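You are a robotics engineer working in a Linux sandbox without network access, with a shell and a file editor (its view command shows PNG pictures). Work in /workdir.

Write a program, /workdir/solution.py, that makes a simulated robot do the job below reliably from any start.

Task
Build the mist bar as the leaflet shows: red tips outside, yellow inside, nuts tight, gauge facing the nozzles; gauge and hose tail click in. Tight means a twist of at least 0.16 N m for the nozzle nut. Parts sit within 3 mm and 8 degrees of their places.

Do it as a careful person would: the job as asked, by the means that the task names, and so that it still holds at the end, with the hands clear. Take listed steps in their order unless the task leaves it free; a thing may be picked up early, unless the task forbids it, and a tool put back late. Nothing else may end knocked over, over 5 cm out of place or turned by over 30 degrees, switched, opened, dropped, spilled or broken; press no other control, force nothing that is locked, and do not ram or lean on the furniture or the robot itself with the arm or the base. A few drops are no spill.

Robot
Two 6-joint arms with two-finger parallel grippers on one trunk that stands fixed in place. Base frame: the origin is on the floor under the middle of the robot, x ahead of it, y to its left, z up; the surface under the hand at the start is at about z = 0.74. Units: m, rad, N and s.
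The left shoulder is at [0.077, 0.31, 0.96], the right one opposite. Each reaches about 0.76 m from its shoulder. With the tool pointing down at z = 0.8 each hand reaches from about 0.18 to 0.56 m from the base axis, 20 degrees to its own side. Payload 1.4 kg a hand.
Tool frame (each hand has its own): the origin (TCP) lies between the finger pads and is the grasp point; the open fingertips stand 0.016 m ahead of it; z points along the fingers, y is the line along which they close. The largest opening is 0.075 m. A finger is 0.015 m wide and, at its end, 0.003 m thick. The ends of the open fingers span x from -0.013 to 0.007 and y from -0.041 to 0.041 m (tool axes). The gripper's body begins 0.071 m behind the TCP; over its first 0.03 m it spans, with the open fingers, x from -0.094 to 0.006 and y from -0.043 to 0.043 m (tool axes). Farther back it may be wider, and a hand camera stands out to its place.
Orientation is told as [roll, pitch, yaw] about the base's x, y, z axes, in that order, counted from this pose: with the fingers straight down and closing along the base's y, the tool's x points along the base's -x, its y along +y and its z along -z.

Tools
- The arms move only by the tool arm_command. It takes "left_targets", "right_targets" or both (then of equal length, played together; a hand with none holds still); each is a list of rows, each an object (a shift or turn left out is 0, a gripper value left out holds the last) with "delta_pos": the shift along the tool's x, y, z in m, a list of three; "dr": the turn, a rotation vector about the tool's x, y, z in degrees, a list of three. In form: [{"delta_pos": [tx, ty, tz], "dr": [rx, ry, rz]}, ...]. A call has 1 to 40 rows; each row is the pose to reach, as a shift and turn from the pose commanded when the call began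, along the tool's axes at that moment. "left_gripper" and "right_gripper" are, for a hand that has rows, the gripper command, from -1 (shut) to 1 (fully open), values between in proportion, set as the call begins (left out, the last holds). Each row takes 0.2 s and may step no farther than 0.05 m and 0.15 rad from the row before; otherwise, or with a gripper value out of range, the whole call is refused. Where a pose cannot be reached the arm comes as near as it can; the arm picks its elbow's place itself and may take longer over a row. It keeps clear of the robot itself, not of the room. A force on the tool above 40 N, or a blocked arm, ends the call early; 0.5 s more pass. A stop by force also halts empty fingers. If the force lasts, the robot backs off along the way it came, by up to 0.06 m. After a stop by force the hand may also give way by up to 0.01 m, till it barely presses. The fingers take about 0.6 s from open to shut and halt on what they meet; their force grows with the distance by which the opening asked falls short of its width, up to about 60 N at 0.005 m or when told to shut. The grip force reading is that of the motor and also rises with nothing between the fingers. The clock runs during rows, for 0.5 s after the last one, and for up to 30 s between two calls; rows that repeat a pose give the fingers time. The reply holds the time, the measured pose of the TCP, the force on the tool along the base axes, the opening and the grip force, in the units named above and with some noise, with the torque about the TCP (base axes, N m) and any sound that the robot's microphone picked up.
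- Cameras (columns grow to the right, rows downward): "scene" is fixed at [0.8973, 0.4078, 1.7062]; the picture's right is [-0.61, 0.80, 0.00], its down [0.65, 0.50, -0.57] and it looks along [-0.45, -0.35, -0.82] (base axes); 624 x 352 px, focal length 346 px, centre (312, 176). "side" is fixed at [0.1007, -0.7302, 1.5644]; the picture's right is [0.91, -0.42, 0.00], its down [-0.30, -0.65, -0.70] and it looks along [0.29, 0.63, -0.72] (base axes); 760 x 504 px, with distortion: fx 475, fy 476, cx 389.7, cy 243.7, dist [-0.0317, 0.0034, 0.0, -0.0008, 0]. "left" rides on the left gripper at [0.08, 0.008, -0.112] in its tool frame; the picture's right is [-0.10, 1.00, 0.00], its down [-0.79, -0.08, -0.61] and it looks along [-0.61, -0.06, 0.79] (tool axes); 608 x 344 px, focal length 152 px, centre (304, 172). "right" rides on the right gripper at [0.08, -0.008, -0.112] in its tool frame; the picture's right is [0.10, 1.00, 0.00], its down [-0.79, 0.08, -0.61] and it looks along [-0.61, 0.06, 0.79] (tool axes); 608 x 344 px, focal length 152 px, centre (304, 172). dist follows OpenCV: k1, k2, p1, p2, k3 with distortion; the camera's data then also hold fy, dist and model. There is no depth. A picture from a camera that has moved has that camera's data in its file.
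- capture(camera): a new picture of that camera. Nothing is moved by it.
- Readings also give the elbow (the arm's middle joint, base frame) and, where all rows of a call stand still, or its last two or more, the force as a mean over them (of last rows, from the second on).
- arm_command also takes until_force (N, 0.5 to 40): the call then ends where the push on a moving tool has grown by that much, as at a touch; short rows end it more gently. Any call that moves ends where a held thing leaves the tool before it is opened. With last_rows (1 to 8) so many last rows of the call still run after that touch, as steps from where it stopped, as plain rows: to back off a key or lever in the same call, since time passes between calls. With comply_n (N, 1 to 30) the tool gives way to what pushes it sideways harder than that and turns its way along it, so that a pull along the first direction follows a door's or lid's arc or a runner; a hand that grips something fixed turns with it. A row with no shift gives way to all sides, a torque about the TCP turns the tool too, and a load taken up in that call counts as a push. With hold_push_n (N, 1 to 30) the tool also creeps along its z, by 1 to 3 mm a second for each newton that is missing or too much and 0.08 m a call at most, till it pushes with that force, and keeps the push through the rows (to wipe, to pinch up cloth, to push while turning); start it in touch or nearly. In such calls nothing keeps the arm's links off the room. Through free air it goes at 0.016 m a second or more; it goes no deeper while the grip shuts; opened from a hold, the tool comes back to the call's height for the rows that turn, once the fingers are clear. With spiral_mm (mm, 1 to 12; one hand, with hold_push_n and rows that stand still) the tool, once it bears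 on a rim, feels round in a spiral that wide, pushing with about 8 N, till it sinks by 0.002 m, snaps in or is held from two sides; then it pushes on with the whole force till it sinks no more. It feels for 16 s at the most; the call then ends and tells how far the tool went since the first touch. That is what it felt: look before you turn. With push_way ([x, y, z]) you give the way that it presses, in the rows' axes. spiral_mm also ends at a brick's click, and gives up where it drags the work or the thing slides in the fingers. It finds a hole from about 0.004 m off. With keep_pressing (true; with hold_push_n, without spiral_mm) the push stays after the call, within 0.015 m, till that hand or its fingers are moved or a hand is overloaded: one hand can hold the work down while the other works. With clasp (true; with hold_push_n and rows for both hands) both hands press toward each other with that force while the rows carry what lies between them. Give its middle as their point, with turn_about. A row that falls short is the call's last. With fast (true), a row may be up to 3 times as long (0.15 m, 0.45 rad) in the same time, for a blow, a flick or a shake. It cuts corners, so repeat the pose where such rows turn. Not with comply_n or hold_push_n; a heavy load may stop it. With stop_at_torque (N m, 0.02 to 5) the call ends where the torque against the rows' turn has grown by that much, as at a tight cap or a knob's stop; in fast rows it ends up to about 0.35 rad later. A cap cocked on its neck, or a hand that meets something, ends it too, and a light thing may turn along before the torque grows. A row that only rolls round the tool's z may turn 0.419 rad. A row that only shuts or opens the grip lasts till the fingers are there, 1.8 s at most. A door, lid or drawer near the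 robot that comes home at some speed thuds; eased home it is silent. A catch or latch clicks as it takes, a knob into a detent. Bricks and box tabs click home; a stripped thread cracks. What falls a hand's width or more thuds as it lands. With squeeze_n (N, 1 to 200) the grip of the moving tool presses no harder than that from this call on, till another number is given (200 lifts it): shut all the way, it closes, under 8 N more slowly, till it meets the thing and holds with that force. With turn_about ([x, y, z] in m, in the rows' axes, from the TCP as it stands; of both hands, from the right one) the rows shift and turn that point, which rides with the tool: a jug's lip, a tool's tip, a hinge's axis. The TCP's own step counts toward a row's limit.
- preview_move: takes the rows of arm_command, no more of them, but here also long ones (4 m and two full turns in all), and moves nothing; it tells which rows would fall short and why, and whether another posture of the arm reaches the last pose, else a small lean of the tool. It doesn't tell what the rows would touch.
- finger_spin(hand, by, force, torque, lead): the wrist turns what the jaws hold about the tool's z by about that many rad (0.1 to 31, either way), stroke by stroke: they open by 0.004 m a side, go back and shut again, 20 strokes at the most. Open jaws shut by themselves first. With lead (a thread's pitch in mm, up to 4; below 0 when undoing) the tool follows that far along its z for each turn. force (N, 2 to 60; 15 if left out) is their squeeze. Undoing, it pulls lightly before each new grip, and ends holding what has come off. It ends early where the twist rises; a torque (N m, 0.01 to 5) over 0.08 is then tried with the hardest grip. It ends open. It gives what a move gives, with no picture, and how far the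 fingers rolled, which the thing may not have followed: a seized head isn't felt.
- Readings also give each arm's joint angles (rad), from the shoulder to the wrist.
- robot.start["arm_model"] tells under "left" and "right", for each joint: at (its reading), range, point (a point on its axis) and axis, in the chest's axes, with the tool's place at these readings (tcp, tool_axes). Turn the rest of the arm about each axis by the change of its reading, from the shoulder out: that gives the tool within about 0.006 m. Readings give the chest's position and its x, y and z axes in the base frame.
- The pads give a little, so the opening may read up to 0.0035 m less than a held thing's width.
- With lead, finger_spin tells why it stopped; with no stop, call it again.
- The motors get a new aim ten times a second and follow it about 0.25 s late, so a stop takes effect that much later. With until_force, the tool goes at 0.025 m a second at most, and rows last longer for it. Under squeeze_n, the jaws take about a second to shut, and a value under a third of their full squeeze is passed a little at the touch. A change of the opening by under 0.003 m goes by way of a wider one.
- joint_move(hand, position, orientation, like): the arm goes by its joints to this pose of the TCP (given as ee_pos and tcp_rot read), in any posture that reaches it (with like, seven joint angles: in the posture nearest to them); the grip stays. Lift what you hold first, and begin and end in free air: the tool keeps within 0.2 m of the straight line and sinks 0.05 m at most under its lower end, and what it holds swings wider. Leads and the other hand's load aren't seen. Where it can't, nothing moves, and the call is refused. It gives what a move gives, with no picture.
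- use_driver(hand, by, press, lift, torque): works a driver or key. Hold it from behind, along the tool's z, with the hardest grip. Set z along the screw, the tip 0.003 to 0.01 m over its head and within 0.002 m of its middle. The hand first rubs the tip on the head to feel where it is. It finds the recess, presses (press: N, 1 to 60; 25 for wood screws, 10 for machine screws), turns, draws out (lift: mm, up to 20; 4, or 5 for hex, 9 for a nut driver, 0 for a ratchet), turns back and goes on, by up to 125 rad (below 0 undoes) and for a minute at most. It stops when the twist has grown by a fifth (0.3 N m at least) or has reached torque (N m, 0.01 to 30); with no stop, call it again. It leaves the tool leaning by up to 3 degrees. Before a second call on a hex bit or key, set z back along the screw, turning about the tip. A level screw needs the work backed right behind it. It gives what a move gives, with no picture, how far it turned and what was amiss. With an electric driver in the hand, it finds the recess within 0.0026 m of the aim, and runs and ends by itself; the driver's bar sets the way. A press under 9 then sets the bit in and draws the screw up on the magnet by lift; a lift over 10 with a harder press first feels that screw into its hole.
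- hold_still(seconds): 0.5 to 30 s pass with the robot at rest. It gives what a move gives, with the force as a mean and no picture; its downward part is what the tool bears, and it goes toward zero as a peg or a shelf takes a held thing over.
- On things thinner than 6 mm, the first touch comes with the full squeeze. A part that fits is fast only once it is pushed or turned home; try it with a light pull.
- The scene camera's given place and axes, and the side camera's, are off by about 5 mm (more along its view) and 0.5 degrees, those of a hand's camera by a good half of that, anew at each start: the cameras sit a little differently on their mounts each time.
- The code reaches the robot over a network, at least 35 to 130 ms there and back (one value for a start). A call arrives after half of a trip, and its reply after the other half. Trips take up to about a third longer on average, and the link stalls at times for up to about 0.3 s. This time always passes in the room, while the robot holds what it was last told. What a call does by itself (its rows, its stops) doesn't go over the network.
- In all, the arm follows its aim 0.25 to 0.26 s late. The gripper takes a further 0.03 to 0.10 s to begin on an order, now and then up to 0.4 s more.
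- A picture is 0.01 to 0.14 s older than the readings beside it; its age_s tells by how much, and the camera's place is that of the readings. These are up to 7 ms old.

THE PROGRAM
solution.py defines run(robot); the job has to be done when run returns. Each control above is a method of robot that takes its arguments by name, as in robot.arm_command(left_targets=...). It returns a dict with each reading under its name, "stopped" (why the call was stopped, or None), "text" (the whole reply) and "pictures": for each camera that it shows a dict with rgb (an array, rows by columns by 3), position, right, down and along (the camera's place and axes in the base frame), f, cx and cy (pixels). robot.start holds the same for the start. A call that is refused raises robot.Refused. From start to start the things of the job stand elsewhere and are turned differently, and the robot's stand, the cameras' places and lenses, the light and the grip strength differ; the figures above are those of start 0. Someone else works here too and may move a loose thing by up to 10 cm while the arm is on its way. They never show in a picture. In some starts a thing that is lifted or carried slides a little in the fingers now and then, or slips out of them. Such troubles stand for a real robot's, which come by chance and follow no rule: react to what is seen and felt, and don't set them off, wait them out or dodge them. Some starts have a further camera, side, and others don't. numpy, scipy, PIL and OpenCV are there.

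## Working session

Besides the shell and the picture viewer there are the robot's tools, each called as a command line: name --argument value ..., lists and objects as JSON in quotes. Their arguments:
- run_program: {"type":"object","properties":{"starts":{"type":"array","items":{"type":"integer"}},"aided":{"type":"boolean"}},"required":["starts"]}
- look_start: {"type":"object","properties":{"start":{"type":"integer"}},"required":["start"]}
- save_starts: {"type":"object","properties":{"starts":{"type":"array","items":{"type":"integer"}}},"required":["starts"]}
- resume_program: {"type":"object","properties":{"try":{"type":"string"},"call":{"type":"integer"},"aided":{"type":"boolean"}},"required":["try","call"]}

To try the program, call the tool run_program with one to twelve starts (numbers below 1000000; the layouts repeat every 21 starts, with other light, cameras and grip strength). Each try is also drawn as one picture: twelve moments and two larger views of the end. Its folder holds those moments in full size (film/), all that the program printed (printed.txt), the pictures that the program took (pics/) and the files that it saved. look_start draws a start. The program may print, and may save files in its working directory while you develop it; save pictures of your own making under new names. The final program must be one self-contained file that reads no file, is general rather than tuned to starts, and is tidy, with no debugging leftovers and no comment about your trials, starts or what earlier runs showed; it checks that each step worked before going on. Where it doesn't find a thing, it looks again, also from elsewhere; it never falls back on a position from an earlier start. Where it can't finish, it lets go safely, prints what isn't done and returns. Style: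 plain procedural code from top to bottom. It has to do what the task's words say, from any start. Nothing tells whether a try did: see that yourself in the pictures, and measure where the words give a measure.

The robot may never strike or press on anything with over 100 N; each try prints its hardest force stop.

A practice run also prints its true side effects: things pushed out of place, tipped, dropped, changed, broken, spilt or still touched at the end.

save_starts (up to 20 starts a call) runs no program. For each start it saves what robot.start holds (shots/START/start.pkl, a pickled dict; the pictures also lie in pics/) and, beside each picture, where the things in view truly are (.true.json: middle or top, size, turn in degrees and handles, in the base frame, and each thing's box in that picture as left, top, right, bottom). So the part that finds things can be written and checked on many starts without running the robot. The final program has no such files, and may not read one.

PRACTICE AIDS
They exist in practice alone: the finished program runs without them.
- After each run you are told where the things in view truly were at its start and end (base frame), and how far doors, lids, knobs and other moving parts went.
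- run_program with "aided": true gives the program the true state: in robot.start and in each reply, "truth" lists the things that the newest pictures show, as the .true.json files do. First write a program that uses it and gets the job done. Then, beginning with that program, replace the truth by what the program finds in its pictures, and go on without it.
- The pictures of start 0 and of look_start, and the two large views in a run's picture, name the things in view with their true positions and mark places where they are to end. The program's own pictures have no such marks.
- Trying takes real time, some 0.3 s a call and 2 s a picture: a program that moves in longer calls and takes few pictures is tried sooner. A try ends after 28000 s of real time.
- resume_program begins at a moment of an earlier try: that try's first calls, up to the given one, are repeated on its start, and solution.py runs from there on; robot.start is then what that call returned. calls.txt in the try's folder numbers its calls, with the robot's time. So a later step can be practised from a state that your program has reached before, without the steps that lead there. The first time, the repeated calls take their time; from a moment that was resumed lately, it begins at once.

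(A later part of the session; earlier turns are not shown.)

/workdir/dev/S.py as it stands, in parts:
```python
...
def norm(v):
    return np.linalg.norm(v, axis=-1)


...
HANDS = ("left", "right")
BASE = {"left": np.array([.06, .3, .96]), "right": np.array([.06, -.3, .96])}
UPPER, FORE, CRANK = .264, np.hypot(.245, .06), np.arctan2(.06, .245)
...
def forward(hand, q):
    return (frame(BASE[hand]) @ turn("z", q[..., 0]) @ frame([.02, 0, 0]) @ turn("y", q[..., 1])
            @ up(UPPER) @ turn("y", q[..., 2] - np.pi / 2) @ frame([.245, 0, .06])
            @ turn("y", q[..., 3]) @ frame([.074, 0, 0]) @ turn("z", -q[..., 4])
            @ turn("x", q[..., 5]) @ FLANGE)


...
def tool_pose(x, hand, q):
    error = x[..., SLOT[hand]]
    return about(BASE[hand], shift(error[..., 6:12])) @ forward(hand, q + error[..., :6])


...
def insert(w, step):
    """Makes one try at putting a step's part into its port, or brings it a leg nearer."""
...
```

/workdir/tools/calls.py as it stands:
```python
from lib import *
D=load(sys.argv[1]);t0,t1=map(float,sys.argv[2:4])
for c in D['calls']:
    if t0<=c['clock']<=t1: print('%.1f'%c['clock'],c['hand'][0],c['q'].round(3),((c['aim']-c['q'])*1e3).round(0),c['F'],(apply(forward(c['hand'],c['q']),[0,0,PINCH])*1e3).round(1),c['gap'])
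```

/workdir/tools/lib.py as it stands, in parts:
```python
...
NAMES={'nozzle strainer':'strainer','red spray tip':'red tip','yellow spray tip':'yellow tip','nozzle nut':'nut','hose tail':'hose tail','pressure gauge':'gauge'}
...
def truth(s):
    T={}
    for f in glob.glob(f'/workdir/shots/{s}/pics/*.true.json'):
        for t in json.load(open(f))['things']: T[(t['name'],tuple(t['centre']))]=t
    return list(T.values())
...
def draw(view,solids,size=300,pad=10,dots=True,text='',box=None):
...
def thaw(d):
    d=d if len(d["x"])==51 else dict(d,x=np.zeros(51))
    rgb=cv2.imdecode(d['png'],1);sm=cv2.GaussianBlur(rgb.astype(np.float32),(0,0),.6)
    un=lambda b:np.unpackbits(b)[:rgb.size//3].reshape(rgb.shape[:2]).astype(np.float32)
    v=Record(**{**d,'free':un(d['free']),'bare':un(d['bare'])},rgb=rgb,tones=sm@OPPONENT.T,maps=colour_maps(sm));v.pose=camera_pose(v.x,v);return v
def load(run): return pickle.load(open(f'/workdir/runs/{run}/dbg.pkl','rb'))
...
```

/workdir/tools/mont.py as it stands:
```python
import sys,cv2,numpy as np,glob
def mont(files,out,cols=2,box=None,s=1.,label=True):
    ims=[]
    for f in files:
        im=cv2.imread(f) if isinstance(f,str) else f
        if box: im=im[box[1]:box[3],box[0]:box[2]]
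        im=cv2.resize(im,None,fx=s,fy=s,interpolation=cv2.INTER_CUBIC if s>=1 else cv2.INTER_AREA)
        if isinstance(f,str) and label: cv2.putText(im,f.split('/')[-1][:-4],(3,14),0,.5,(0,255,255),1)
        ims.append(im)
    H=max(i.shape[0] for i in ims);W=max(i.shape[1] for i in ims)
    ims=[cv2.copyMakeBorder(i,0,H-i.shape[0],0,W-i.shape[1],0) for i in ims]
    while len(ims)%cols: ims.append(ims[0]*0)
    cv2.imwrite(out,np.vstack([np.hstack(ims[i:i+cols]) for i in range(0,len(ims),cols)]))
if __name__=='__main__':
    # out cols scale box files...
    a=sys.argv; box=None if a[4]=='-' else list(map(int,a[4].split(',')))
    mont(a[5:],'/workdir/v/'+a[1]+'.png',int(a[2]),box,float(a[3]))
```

View /workdir/runs/018_start16/film.png

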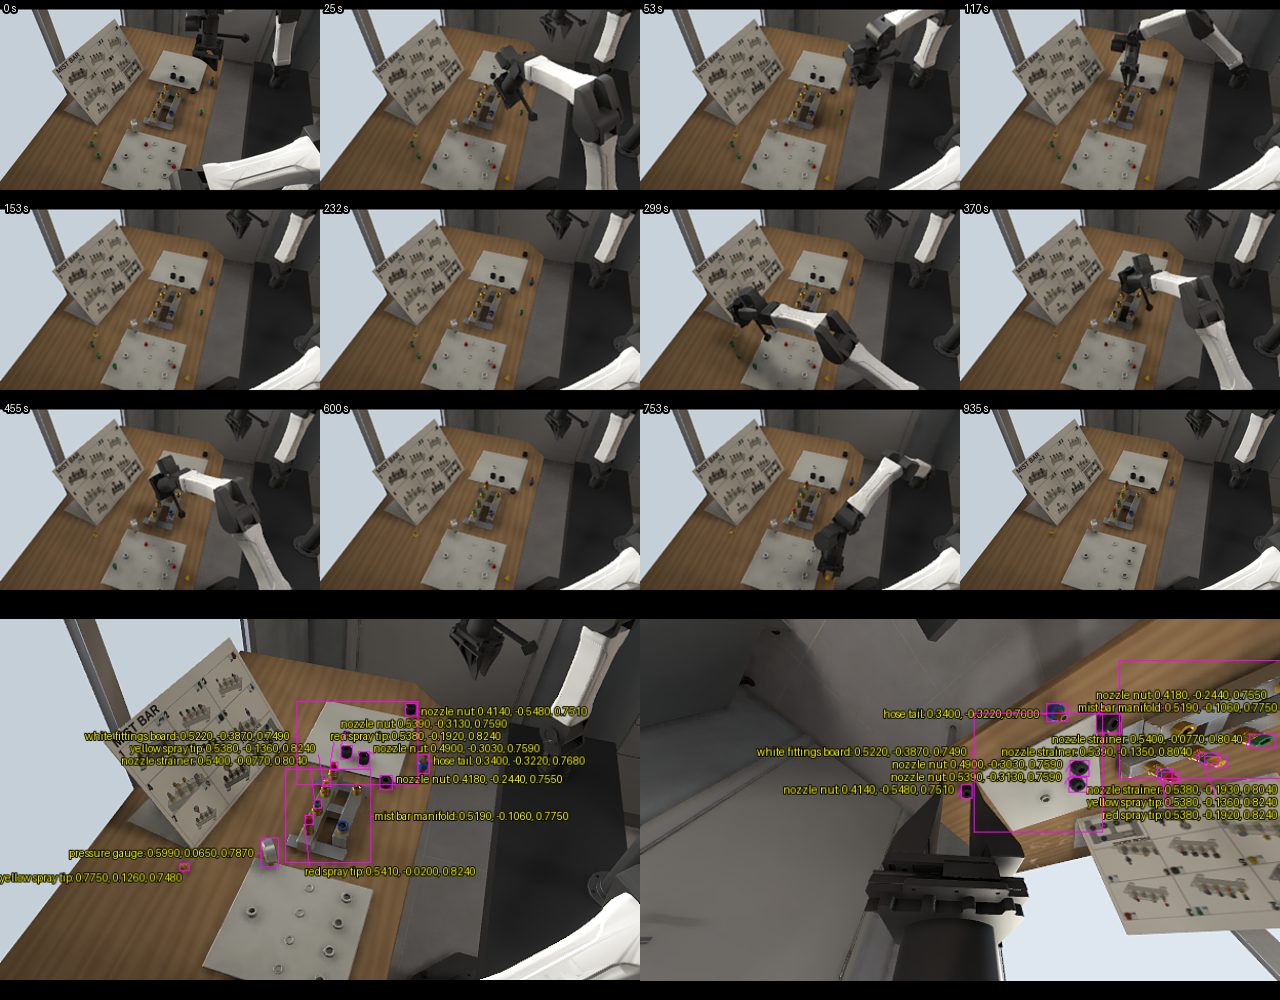

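```bash
cd /workdir && cat > tools/r3.py <<'E'
from lib import *
rows=[]
for run in ['018_start%d'%s for s in (5,8,9,15,16)]+['017_start0']:
    for c in load(run)['calls']:
        if c['aim'][2]-CRANK<.7: rows.append((c['aim'][2]-CRANK,*((c['aim']-c['q'])[1:4]*1e3),(forward(c['hand'],c['aim'])-forward(c['hand'],c['q']))[2,3]*1e3,norm(c['F'])))
R=np.array(rows)
for a,b in zip([0,.06,.1,.15,.2,.25,.3,.4,.5],[.06,.1,.15,.2,.25,.3,.4,.5,.7]):
    r=R[(R[:,0]>=a)&(R[:,0]<b)]
    if len(r): print(a,len(r),'j3',np.sort(r[:,2]).round(0) if len(r)<16 else np.percentile(r[:,2],[0,10,50,90,100]).round(0),'F',r[:,5].max().round(0))
for s in range(21):
    L=[(round(min(norm((np.array(t['centre'])-BASE[h])[:2]) for h in HANDS),3),NAMES[t['name']],t['centre']) for t in truth(s) if t['name'] in NAMES]
    print(s,[l for l in L if l[0]>.66])
E
python tools/r3.py | grep -v '\[\]'
```

```text
0 7 j3 [-79. -62. -51. -42. -37. -15.  23.] F 5.0
0.06 4 j3 [-88. -16.  15.  38.] F 3.0
0.1 22 j3 [-79. -60. -11.  42.  84.] F 7.0
0.15 44 j3 [-84. -58. -11.  23.  43.] F 8.0
0.2 24 j3 [-39. -31.  -5.  17.  25.] F 9.0
0.25 18 j3 [-33. -23.   2.  13.  16.] F 11.0
0.3 220 j3 [-65. -41. -10.   8.  41.] F 11.0
0.4 212 j3 [-74. -30. -10.   5.  27.] F 10.0
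0.5 393 j3 [-31. -15.  -3.  10.  29.] F 10.0
1 [(np.float64(0.688), 'red tip', [0.727, 0.132, 0.749])]
6 [(np.float64(0.679), 'yellow tip', [0.687, -0.039, 0.749])]
8 [(np.float64(0.746), 'strainer', [0.788, 0.465, 0.755]), (np.float64(0.716), 'red tip', [0.773, 0.237, 0.757]), (np.float64(0.708), 'yellow tip', [0.748, 0.132, 0.757]), (np.float64(0.708), 'strainer', [0.761, 0.402, 0.763]), (np.float64(0.667), 'red tip', [0.723, 0.372, 0.757]), (np.float64(0.745), 'gauge', [0.795, 0.178, 0.787])]
12 [(np.float64(0.731), 'gauge', [0.789, 0.249, 0.779])]
15 [(np.float64(0.698), 'strainer', [0.696, 0.013, 0.755])]
16 [(np.float64(0.718), 'yellow tip', [0.757, 0.126, 0.749]), (np.float64(0.694), 'strainer', [0.744, 0.18, 0.755])]
17 [(np.float64(0.683), 'strainer', [0.686, 0.028, 0.755])]
20 [(np.float64(0.747), 'yellow tip', [0.796, 0.43, 0.749])]
```

```bash
cd /workdir && cat > tools/r4.py <<'E'
from lib import *
for run in ['018_start8','018_start16','018_start15']:
    D=load(run);R=[]
    for v in D['views']:
        if v['camera'] in HANDS:
            d=(forward(v['camera'],v['q'])@v['mount']-v['told'])[:3,3];R.append((v['q'][2]-CRANK,1e3*d@[np.cos(v['q'][0]),np.sin(v['q'][0]),0]))
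    R=np.array(R);print(run,R[R[:,0]<.5,1].round(2))
    prev={}
    out=[]
    for c in D['calls']:
        p=prev.get(c['hand']);prev[c['hand']]=c;b=c['aim'][2]-CRANK
        if p and b<.42 and np.abs(c['aim']-p['aim']).max()>.06:
            e=(c['aim']-c['q'])*1e3;out.append('%d:%.2f%s %d/%d/%d'%(c['clock'],b,'+-'[int(c['aim'][2]<p['aim'][2])],e[1],e[2],e[3]))
    print(' | '.join(out[:45]))
E
python tools/r4.py
```

```text
018_start8 [-0.22 -0.97  0.3   0.2   0.26  0.57  0.48  0.52 -0.13 -0.49  0.16  0.36  0.29  0.21  0.24 -0.11  0.37  0.02  0.31  0.31  0.48  0.39  0.32  0.19  0.03 -0.21]
104:0.33- 18/-50/27 | 117:0.36- -5/-24/-1 | 168:0.23- -6/14/-14 | 418:0.30- 16/-22/14 | 443:0.23- 23/-21/3 | 447:0.16- 22/-14/13 | 465:0.30+ -16/3/12 | 556:0.31- -4/1/-3 | 560:0.33+ 4/4/-4 | 850:0.27- 7/10/-11 | 856:0.30+ 5/8/-8 | 873:0.23- -21/-7/6 | 906:0.38- 8/8/-12 | 913:0.40+ -13/20/-19 | 1034:0.13- 5/-10/2 | 1044:0.19- 6/19/-14 | 1047:0.09- 21/-16/2 | 1068:0.04- 20/-78/26 | 1403:0.34- -22/41/-28
018_start16 [0.12 0.04 0.68 0.55 0.52 0.61 0.42 0.49 0.35 0.32 0.36 0.22 0.12 0.22 0.11 0.55 0.72 0.78 0.77 0.76 0.72 0.32 0.47 0.67 0.68 0.69 0.47 0.36 0.67 0.42 0.63 0.36 0.66 0.37 0.56 0.45 0.32
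 0.62 0.76 0.39 1.05 0.42 0.55]
129:0.18- 5/-47/115 | 160:0.41- 6/11/-12 | 299:0.19- 2/5/-3 | 302:0.15- -14/29/-22 | 307:0.35+ 10/0/-5 | 310:0.35+ 6/4/-12 | 403:0.25- -2/12/-6 | 409:0.36+ 13/-3/0 | 415:0.35- 10/12/-14 | 473:0.22- 0/3/-7 | 658:0.41- 0/23/-21 | 673:0.19- 24/-19/1 | 677:0.04- 45/-37/23 | 685:0.15+ -11/4/10 | 714:0.34- 15/-12/-4 | 737:0.38+ -27/12/9 | 819:0.34- 5/5/-6 | 823:0.22- 3/16/-11 | 827:0.11- 1/-12/2 | 831:0.14+ 45/-62/37 | 840:0.14- 39/-66/29 | 849:0.14- 20/-13/2 | 857:0.13- -1/22/-15 | 867:0.11- 27/-34/14 | 876:0.10- -43/42/-40 | 889:0.21- 32/-32/14 | 898:0.20- 23/-19/6 | 907:0.14- 14/-25/16 | 916:0.11- -43/37/-36 | 924:0.24- 28/-29/14
018_start15 [-0.2   0.04 -0.33  0.16  0.45 -0.19  0.45  0.52  0.47 -0.33 -0.21 -0.42 -0.52 -0.23 -0.11 -0.21 -0.15  0.6   0.4  -0.16 -0.25 -0.09 -0.47 -0.57 -0.59 -0.7  -0.71 -0.55 -0.02 -0.43 -0.02
 -0.13]
101:0.34- -16/8/-10 | 115:0.37- 8/13/-19 | 155:0.42- -13/15/-17 | 166:0.21- -8/-11/2 | 248:0.30- 1/1/-2 | 310:0.29- -9/2/-7 | 373:0.26- 13/2/-5 | 394:0.24- 7/-10/3 | 405:0.29- 23/-19/1 | 408:0.19- -10/7/12 | 425:0.21+ -15/-5/0 | 717:0.24- -8/-5/0 | 961:0.30- -3/-13/2 | 1017:0.34- 11/-14/11 | 1024:0.29- -13/16/-15 | 1090:0.32- 26/-54/34 | 1097:0.30- -1/-21/7 | 1123:0.40- 19/-13/1 | 1127:0.40+ 19/-26/14 | 1180:0.20- 19/-58/30 | 1184:0.36+ 32/-27/9 | 1190:0.32- 33/-34/16 | 1197:0.35+ 29/-37/24 | 1204:0.32- 33/-42/27 | 1210:0.35+ 37/-53/37 | 1217:0.32- 40/-55/34 | 1224:0.35- 32/-45/28 | 1230:0.32- 36/-46/29 | 1236:0.16- 37/-63/35 | 1244:0.19+ 13/-29/10 | 1248:0.37+ 17/-9/1 | 1254:0.32- 20/-25/14 | 1261:0.35+ 39/-56/30 | 1268:0.32- 31/-33/20 | 1275:0.35+ 25/-28/13 | 1287:0.32- 43/-64/42 | 1294:0.36- 19/-18/1 | 1305:0.33- 26/-34/29 | 1311:0.16- 32/-56/30 | 1320:0.20+ 35/-67/30 | 1323:0.37+ 34/-35/15 | 1405:0.17- -11/-26/-5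 | 1408:0.31+ -21/-5/0 | 1415:0.34+ 23/-42/44 | 1421:0.31- 19/-22/20
```

```bash
cd /workdir && W=110 tools/g 018_start5 1333 1660 "stroke|turned|twist|seated|cal" xx | tail -75 | awk '{printf "%s | ", $0}' | sed 's/twist //g; s/0\.02\([0-9]*\)/g\1/g'; echo; python tools/calls.py 018_start9 1320 1345 | sed 's/  */ /g'; python - <<'E'
import sys; sys.path.insert(0,'/workdir/tools')
from lib import *
for f in load('018_start9')['follows']:
    if 1313<f['clock']<1334: print(f['clock'],f['hand'],f['path'][[0,-1]].round(2),forward(f['hand'],f['path'][-1])[:3,3])
E
```

```text
1400 seated? 0.55 0.70 [0.1 -0.2 0.2 -8. -2.6 -0.] TRUE [0.1 0.3 -0.] tilt 0 yaw -145.0 | 1400 stroke right 19 40 | 1408 cal right 0.60 689 [-1.3 1.9 2. -1.7 1.3 -2.] chi 10 | 1417 0 0.05 g77 [-7.2, -6.6, -0.1]  | 1417 turned 125 False | 1430 0 0.08 g74 [-5.7, -5.9, -0.5]  | 1430 turned 251 False | 1442 0 0.09 g77 [-2.2, -4.9, -0.1]  | 1442 turned 376 False | 1455 0 0.08 g74 [-3.8, -5.0, 0.2]  | 1455 turned 502 False | 1462 stroke right 19 40 | 1468 cal right 0.61 695 [-1.3 2.2 1.2 -2.5 0.4 -3.1] chi 9 | 1478 0 0.07 g77 [-5.2, -4.9, 0.7]  | 1478 turned 627 False | 1491 0 0.07 g74 [-6.0, -5.5, -1.1]  | 1491 turned 753 False | 1503 0 0.11 g77 [-3.9, -5.0, -0.6]  | 1503 turned 878 False | 1512 15 0.05 g74 [3.6, 0.9, 1.5]  | 1514 12 0.01 g74 [1.9, 0.8, 0.9]  | 1515 9 0.09 g74 [4.4, 2.3, -0.5]  | 1517 6 0.09 g74 [-1.3, -0.9, -0.8]  | 1518 3 0.08 g74 [-4.3, -4.1, 1.1]  | 1519 0 0.05 g74 [-3.3, -5.2, 0.5]  | 1519 turned 1004 False | 1525 stroke right 19 40 | 1532 cal right 0.58 702 [-0.9 1.3 1. -3.2 0.8 -4.5] chi 5 | 1538 15 0.11 g77 [6.0, 4.0, 0.3]  | 1540 12 0.07 g77 [0.8, -0.2, 0.1]  | 1541 9 0.07 g77 [1.0, 0.3, -0.1]  | 1543 6 0.08 g77 [-4.8, -3.9, -0.1]  | 1544 3 0.05 g77 [-5.1, -4.4, 0.0]  | 1546 0 0.33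 g74 [-5.3, -6.8, -0.9]  | 1546 turned 1128 False | 1555 15 0.24 g74 [5.1, 2.4, 2.5]  | 1556 14 0.92 g7 [2.1, -1.5, 1.4]  | 1556 turned 1152 True | 1561 cal right 0.39 690 [-1.5 -5.4 -0.1 -17.5 5.3 -14.4] chi 63 | 1566 cal right 0.41 700 [0.6 -1.9 -1.1 -7.8 7.7 -23.5] chi 46 | 1566 seated? 0.52 0.76 [0.2 -3.6 1.5 19.1 -38. -0.3] TRUE [-0.4 -3. -0.] tilt 0 yaw -179.0 | 1569 cal right 0.40 555 [0.6 -2.7 -0.4 -0.7 4.8 -22.4] chi 38 | 1569 seated? 0.48 0.80 [-0.3 -3.5 1.7 -0. -24.3 0.] TRUE [-0.3 -2.7 -0.] tilt 0 yaw -179.0 | 1574 cal right 0.49 659 [-0.1 -1.2 -1.2 -2.6 -1.8 -26.6] chi 66 | 1574 seated? 0.42 0.79 [-0.2 -2.9 1.1 -17.3 -1.3 -0.2] TRUE [0.3 -0.4 -0.] tilt 0 yaw -179.0 | 1574 stroke right 21 55 | 1580 cal right 0.55 684 [-0.3 0.6 2.1 -5. 4.4 -6.8] chi 6 | 1587 17 0.45 g77 [7.6, 0.8, -1.2]  | 1587 turned 1171 True | 1592 cal right none | 1596 cal right 0.51 674 [0.4 -1. -0.2 1.3 -0.9 -6.1] chi 5 | 1596 seated? 0.45 0.76 [2.1 -1.4 2.1 -4.2 -28.8 -0.2] TRUE [0.4 0.1 -0.] tilt 0 yaw -179.0 | 1601 cal right none | 1601 seated? 0.45 0.79 [1.7 -0.9 1.7 46.6 -20.6 0.3] TRUE [0.4 0.1 -0.] tilt 0 yaw -179.0 | 1605 cal right 0.51 721 [1.2 -0.1 -0.4 3.6 -2.1 -2.5] chi 3 | 1605 seated? 0.44 0.78 [1.2 -1. 1.6 25.1 -22.7 0.] TRUE [0.4 0.2 -0.] tilt 0 yaw -179.0 | 1605 stroke right 21 55 | 1613 cal right 0.55 681 [-0.6 0.7 2.1 -4.3 3.9 0.4] chi 6 | 1619 17 0.54 g77 [8.1, 1.3, -2.1]  | 1619 turned 1191 True | 1624 cal right none | 1628 cal right 0.51 671 [0.1 -0.5 -0.1 1.7 0.3 -3.3] chi 2 | 1628 seated? 0.44 0.78 [1. -0.6 2.1 6.3 -5. -0.1] TRUE [0.5 0.2 -0.] tilt 0 yaw -179.0 | 1633 cal right none | 1633 seated? 0.42 0.80 [1.5 -0.6 1.6 44.4 -28.4 0.2] TRUE [0.5 0.2 -0.] tilt 0 yaw -179.0 | 1637 cal right 0.51 723 [1.1 0.1 -0.2 2.8 -2.9 -2.3] chi 2 | 1637 seated? 0.41 0.79 [1.3 -0.6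 1.5 39. -33.2 0.2] TRUE [0.5 0.3 -0.] tilt 0 yaw -179.0 | 1637 stroke right 21 55 | 1644 cal right 0.55 676 [-0.7 0.3 1.5 -4.4 4.1 0.9] chi 4 | 1650 17 0.58 g77 [9.6, 3.2, -1.5]  | 1650 turned 1211 True | 1655 cal right none | 1660 cal right 0.52 682 [0.2 -0.5 -0.6 1. -1.6 -7.3] chi 6 | 1660 seated? 0.44 0.76 [0.9 -0.2 1.2 28.2 -10.3 -0.1] TRUE [0.6 -0.6 -0.] tilt 0 yaw -179.0 | 1660 STEP 12 hose tail call 775 | 
1320.5 r [-0.679 0.036 1.86 1.171 0.044 -0.016] [ -6. 5. 15. -12. -9. -8.] [1.1, 0.1, 0.6] [ 253.5 -467. 948.5] 0.0441
1329.3 l [-1.157 1.058 0.986 0.509 0.332 0.44 ] [ -7. 9. 16. -10. -9. -7.] [0.7, 0.1, 1.6] [ 264.5 -265.4 803. ] 0.0267
1333.1 l [-1.242 1.054 0.969 0.546 -0.296 -0.448] [-16. 12. 32. -40. -21. -22.] [0.1, -0.8, -0.6] [ 284.6 -255.2 806.4] 0.0267
1339.5 l [-1.208 1.055 0.998 0.556 0.015 -0.002] [-2. 23. 4. 2. -4. 5.] [1.1, -1.5, 1.0] [ 264.9 -247.1 790.9] 0.0435
1343.0 l [-1.205 1.073 1.054 0.464 0.019 0.003] [ 5. 30. 8. -3. 11. 12.] [0.3, 0.9, 1.2] [ 266.8 -248.1 770.7] 0.0435
1313.3 right [[ 0.07 -0.17  2.6   0.48 -0.56 -1.15]
 [ 0.25  0.07  2.5   0.37  0.15  0.43]] [ 0.2853 -0.2495  0.8049]
1320.5 right [[ 0.25  0.07  2.5   0.37  0.15  0.43]
 [-0.68  0.03  1.87  1.17  0.05 -0.02]] [ 0.2519 -0.4648  0.9601]
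1329.3 left [[ 0.69  0.03  1.88  1.14 -0.01 -0.01]
 [-1.16  1.06  0.99  0.51  0.33  0.44]] [ 0.2637 -0.2581  0.8104]
1333.1 left [[-1.16  1.06  0.99  0.51  0.33  0.44]
 [-1.25  1.06  0.99  0.51 -0.31 -0.46]] [ 0.2754 -0.2538  0.8101]
```

```bash
cd /workdir && for s in 5 9 15; do grep -E "twist|turned" runs/018_start$s/out.txt | awk '{if($2=="twist") printf "%s ", $4; else {printf "[%s] ", $3; if($4=="True") printf "\n"}}' | sed 's/.*\[[5-8][0-9][0-9]\]//' ; done; for s in 5 9 15 16; do grep -E "STEP|  foot" runs/018_start$s/out.txt | awk '{if($2=="STEP") printf "| %s:", $3; else printf "*"}'; echo; done
```

```text
 0.08 0.07 0.09 0.11 0.1 0.06 0.1 [978] 0.08 0.12 0.06 0.08 0.08 0.91 [1099] 
 0.08 0.1 0.09 0.08 0.1 0.1 0.1 [977] 0.08 0.09 0.09 0.07 0.09 0.63 [1100] 
 0.11 0.08 0.03 0.07 0.07 0.07 0.04 [979] 0.05 0.1 0.11 0.18 0.27 0.29 0.94 [1081] 
 0.05 0.01 0.09 0.09 0.08 0.05 [1004] 0.11 0.07 0.07 0.08 0.05 0.33 [1128] 0.24 0.92 [1152] 
0.45 [1171] 
0.54 [1191] 
0.58 [1211] 
 0.07 0.09 0.04 0.07 0.08 0.03 0.03 [979] 0.04 0.06 0.08 0.04 0.03 0.46 [1103] 
 0.04 0.05 0.1 0.06 0.03 0.05 0.06 [977] 0.04 0.06 0.05 0.19 0.25 0.07 0.69 [1092] 
 0.06 0.02 0.07 0.07 0.05 0.06 0.06 [977] 0.05 0.06 0.08 0.2 0.26 0.32 0.43 [1081] 
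  0.08 0.07 0.06 0.07 0.09 0.11 0.1 [979] 0.1 0.05 0.1 0.11 0.04 0.1 0.09 [1118] 0.11 0.06 0.26 0.86 [1183] 
 0.09 0.07 0.12 0.09 0.07 0.06 0.04 [980] 0.08 0.09 0.09 0.07 0.09 -0.01 0.23 [1120] 0.78 [1138] 
 0.08 0.09 0.09 0.07 0.08 0.08 [1009] 0.08 0.09 0.2 0.34 0.33 0.33 0.97 [1096] 
 0.06 0.07 0.07 0.08 0.08 0.06 0.09 [979] 0.04 0.08 0.03 0.03 0.05 0.07 0.43 [1118] 
| 0:| 0:*| 1:*| 2:*| 3:*| 4:*| 5:*| 6:**| 7:**| 8:*| 9:*| 10:*| 11:*| 12:***| 13:************| 13:| 13:| 13:| 13:| 13:**********
| 0:| 0:*| 1:*| 2:**| 3:*| 4:*| 5:*| 6:*| 7:*| 8:*| 9:*| 10:*| 11:| 11:*| 11:| 11:| 11:
| 0:| 0:*| 1:*| 2:*| 3:************| 3:*| 4:*| 5:*| 6:*| 7:*| 8:*| 9:*| 10:*| 11:*| 12:*| 13:| 13:| 13:| 13:| 13:| 13:*
| 0:| 0:*| 1:****| 2:*| 3:*| 4:*| 5:*| 6:| 6:| 6:*| 7:| 7:| 7:| 7:| 7:| 7:| 7:| 7:| 7:| 7:| 7:| 7:
```

```bash
cd /workdir && W=125 tools/g 018_start15 367 660 "route|gap|foot|held|bring|set|seated" "dip aim" | awk 'NR<16 || !/held/' | head -50
```

```text
 367 seated? 0.83 0.90 [-0.2 -0.6 0.6 -9.1 -10.9 0.1] TRUE [0.2 -1.1 0.5] tilt 0 yaw -118.0
 367 route strainer left tilt 56 cost 5.6 7.1 slant 0.0 
 378 route strainer right tilt 56 cost 5.0 6.4 slant 0.0 
 398 route strainer right tilt 58 cost 5.1 6.7 slant 0.0 
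 422 gap 0.0162 7.1 [0.3 0.4 26.3]
 424 gap 0.0156 47.1 [0. 0. 27.4]
 425 held 0.54 0.49 0.36 [-2.5 -0.2 0.1 -0.2] [-2.6 -0.2 0.2 -19.8] 0.0156 err [0.4 -0.2 1.6] tilt 1 yaw -155.0
 425 bring cost 0.3
 430 bring cost 0.2
 432 held 0.72 0.73 0.66 [-2.4 -0.3 -0. 0.7] [-2.5 -0.3 -0.2 -1.1] 0.0156 err [-5.1 -1.7 0.9] tilt 1 yaw 177.0
 443 held 0.73 0.72 0.65 [-2.4 -0.3 0.1 0.1] [-2.6 -0.3 0.2 -17.9] 0.0156 err [-5.9 -0.2 -1.6] tilt 1 yaw 177.0
 443 foot 0 [0.4 -2.1 22.8] in 0.00 TRUE [0.4 4.5 22.5] tilt 1 yaw 177.0
 445 held 0.71 0.73 0.67 [-2.5 -0.3 0.1 -0.5] [-2.6 -0.3 0.3 -27.4] 0.0156 err [-4.4 -1.4 1.4] tilt 1 yaw 177.0
 454 held 0.73 0.75 0.67 [-2.5 -0.3 0.1 -0.9] [-2.7 -0.3 0.4 -43.9] 0.0156 err [-5.5 -1.7 -1.2] tilt 1 yaw 177.0
 454 foot 1 [1.2 -0.6 22.5] in 0.00 TRUE [-1.5 5.6 22.5] tilt 1 yaw 177.0
 473 foot 2 [-2.9 -2.2 21.6] in 0.01 TRUE [-0.7 1.6 20.5] tilt 2 yaw 178.0
 490 foot 3 [1. -0.7 22.5] in 0.00 TRUE [-0.6 4.6 22.5] tilt 1 yaw 177.0
 503 foot 4 [0.1 -0.2 22.6] in 0.00 TRUE [-1.6 4.6 22.5] tilt 1 yaw 178.0
 515 foot 5 [-0.8 -1.7 22.9] in 0.00 TRUE [-0.6 3.5 22.5] tilt 1 yaw 177.0
 525 foot 6 [-0.4 -0.5 22.7] in 0.00 TRUE [-1.6 3.5 22.5] tilt 1 yaw 178.0
 534 foot 7 [1.6 0.5 22.6] in 0.00 TRUE [-2.5 5.6 22.5] tilt 1 yaw 178.0
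 546 foot 8 [-2.2 -1.3 22.1] in 0.00 TRUE [-0.7 2.5 21.5] tilt 2 yaw 177.0
 563 foot 9 [2.4 1.5 22.4] in 0.00 TRUE [-3.5 6.6 22.5] tilt 1 yaw 178.0
 574 foot 10 [-1. -0.2 22.7] in 0.00 TRUE [-1.6 3.5 22.5] tilt 2 yaw 177.0
 587 foot 11 [1.7 0.3 22.4] in 0.00 TRUE [-1.6 5.5 22.5] tilt 1 yaw 177.0
 590 bring cost 0.6
 596 bring cost 0.4
 606 set down err [-7.1 -3.5 0.5] tilt 0 yaw 161.0
 606 route strainer right tilt 25 cost 0.0 0.2 slant 0.0 
 615 route strainer right tilt 25 cost 0.0 0.2 slant 0.0 
 630 gap 0.0162 12.7 [0.5 0.1 27.]
 632 gap 0.0156 50.9 [0.6 0.1 27.1]
 634 bring cost 0.3
 647 foot 0 [-0.6 -1.2 9.9] in 1.00 TRUE [0.2 -0.4 9.5] tilt 1 yaw 178.0
 658 seated? 0.73 0.87 [0.6 0.3 -0.2 1.5 13.6 -0.3] TRUE [1.2 -0.4 0.5] tilt 0 yaw 172.0
 658 route red tip left tilt 25 cost 0.1 0.2 slant 0.0 
```

```bash
cd /workdir && python tools/calls.py 018_start16 120 136 | sed 's/  */ /g'; cat > tools/r5.py <<'E'
from lib import *
for run in sys.argv[1:]:
    D=load(run)
    for f in D['follows']:
        e=f['path'][-1]-f['q'];d=(forward(f['hand'],f['path'][-1])-forward(f['hand'],f['q']))[:3,3]
        if norm(d)>.012 and f['learn']: print(run,round(f['clock']),f['hand'],(e*1e3).round(),(d*1e3).round(),forward(f['hand'],f['q'])[:3,3].round(3))
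E
python tools/r5.py 018_start{5,8,9,15,16} | sed 's/  */ /g'; python - <<'E'
import sys; sys.path.insert(0,'/workdir/tools')
from lib import *
D=load('018_start16');ims=[]
for d in D['views']:
    if 124<d['clock']<136:
        v=thaw(d);ims.append(draw(v,v.furniture[:1],750,box=(0,0,608,344),text=str(v.clock)));print(v.furniture[0].T[:3,3],tool_pose(v.x,v.camera,v.q)[:3,3],v.x[48:])
print(D['views'][60]['furniture'][0].T,D['views'][60]['x'][48:])
mont(ims,'v/a.png',2)
E
```

```text
123.0 r [ 0.45 0.321 2.24 -0.552 0.087 -0.01 ] [ -6. 11. 6. -9. -9. -10.] [-0.7, 1.7, 1.1] [513.5 -98.5 892.2] 0.0101
129.0 r [0.393 1.132 0.468 1.333 0.089 0.683] [ -6. 6. -48. 116. -10. -11.] [-5.1, -1.9, -2.2] [540.3 -88.2 870.5] 0.0101
134.2 r [ 0.668 0.49 1.873 -0.074 0.875 0.632] [ -7. 9. 18. 1. -12. -11.] [1.5, 1.3, 0.9] [520.3 -89.2 897.1] 0.0101
018_start8 569 right [ -4. 15. 10. -10. -5. -1.] [ -0. -4. -12.] [0.473 0.249 0.804]
018_start8 571 right [ 0. 12. 8. -0. 3. -1.] [ -2. -3. -12.] [0.472 0.25 0.802]
018_start8 1048 left [-1. 19. -3. 13. -2. 5.] [ -5. 0. -14.] [0.769 0.229 0.785]
018_start8 1095 left [ 1. -14. -16. -46. 8. 1.] [15. -5. 19.] [0.519 0.13 0.819]
018_start8 1111 left [ 1. -5. -14. -16. 3. -0.] [ 8. -2. 10.] [0.534 0.125 0.835]
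018_start8 1268 left [ -3. 66. 9. -66. -23. -17.] [ -2. 2. -32.] [0.352 0.09 0.794]
018_start8 1271 left [ -5. 65. 6. -64. -30. -13.] [ -1. 3. -32.] [0.352 0.089 0.794]
018_start8 1275 left [ -5. 68. 1. -63. -21. -11.] [ -1. 1. -32.] [0.352 0.091 0.793]
018_start15 1446 right [ -2. -2. -34. 4. -4. -7.] [ 7. 2. 11.] [ 0.555 -0.019 0.82 ]
018_start15 1908 left [ -1. -13. -3. -41. 12. -10.] [ 7. -7. 15.] [0.607 0.08 0.855]
018_start15 1911 left [ -2. -10. -4. -41. 7. -9.] [ 7. -7. 14.] [0.606 0.08 0.853]
018_start15 1914 left [ -2. -5. -16. -28. 2. -5.] [ 8. -6. 14.] [0.606 0.079 0.854]
018_start15 1918 left [ -1. -6. -7. -44. 3. -1.] [ 8. -6. 13.] [0.607 0.079 0.855]
018_start15 1921 left [ -2. -7. -4. -46. 2. -5.] [ 8. -6. 13.] [0.607 0.079 0.855]
018_start16 129 right [ 1. 20. -54. 123. 0. -5.] [-20. -8. 3.] [ 0.538 -0.088 0.881]
018_start16 691 left [ -0. -13. -16. 2. 1. 1.] [ 5. -1. 14.] [0.682 0.113 0.807]
018_start16 718 left [ 2. 11. 8. 6. 5. 0.] [ -4. 2. -13.] [0.765 0.125 0.772]
018_start16 721 left [-1. 2. 17. 17. 4. 6.] [ -7. 1. -12.] [0.768 0.126 0.772]
018_start16 724 left [ 2. 11. -3. 30. -0. 4.] [ -5. 3. -13.] [0.767 0.123 0.772]
018_start16 862 left [ 3. -20. -3. -3. 6. 1.] [ 4. -0. 16.] [0.718 0.078 0.833]
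018_start16 876 left [ 1. -41. 46. -37. 1. 1.] [ 4. -0. 15.] [0.765 0.2 0.803]
018_start16 917 left [ -2. -52. 44. -36. -2. 3.] [ 6. -1. 24.] [0.763 0.201 0.794]
[ 0.8116 -0.1373  0.8746] [ 0.5364 -0.0967  0.8791] [ 0.5153 -0.1048  1.5509]
[ 0.8116 -0.1373  0.8746] [ 0.5152 -0.0966  0.8795] [ 0.523  -0.1021  1.5487]
[[-0.1678  0.4938 -0.8532  0.8133]
 [-0.9858 -0.082   0.1464 -0.1367]
 [ 0.0023  0.8657  0.5006  0.8734]
 [ 0.      0.      0.      1.    ]] [ 0.516  -0.1043  1.5554]
```

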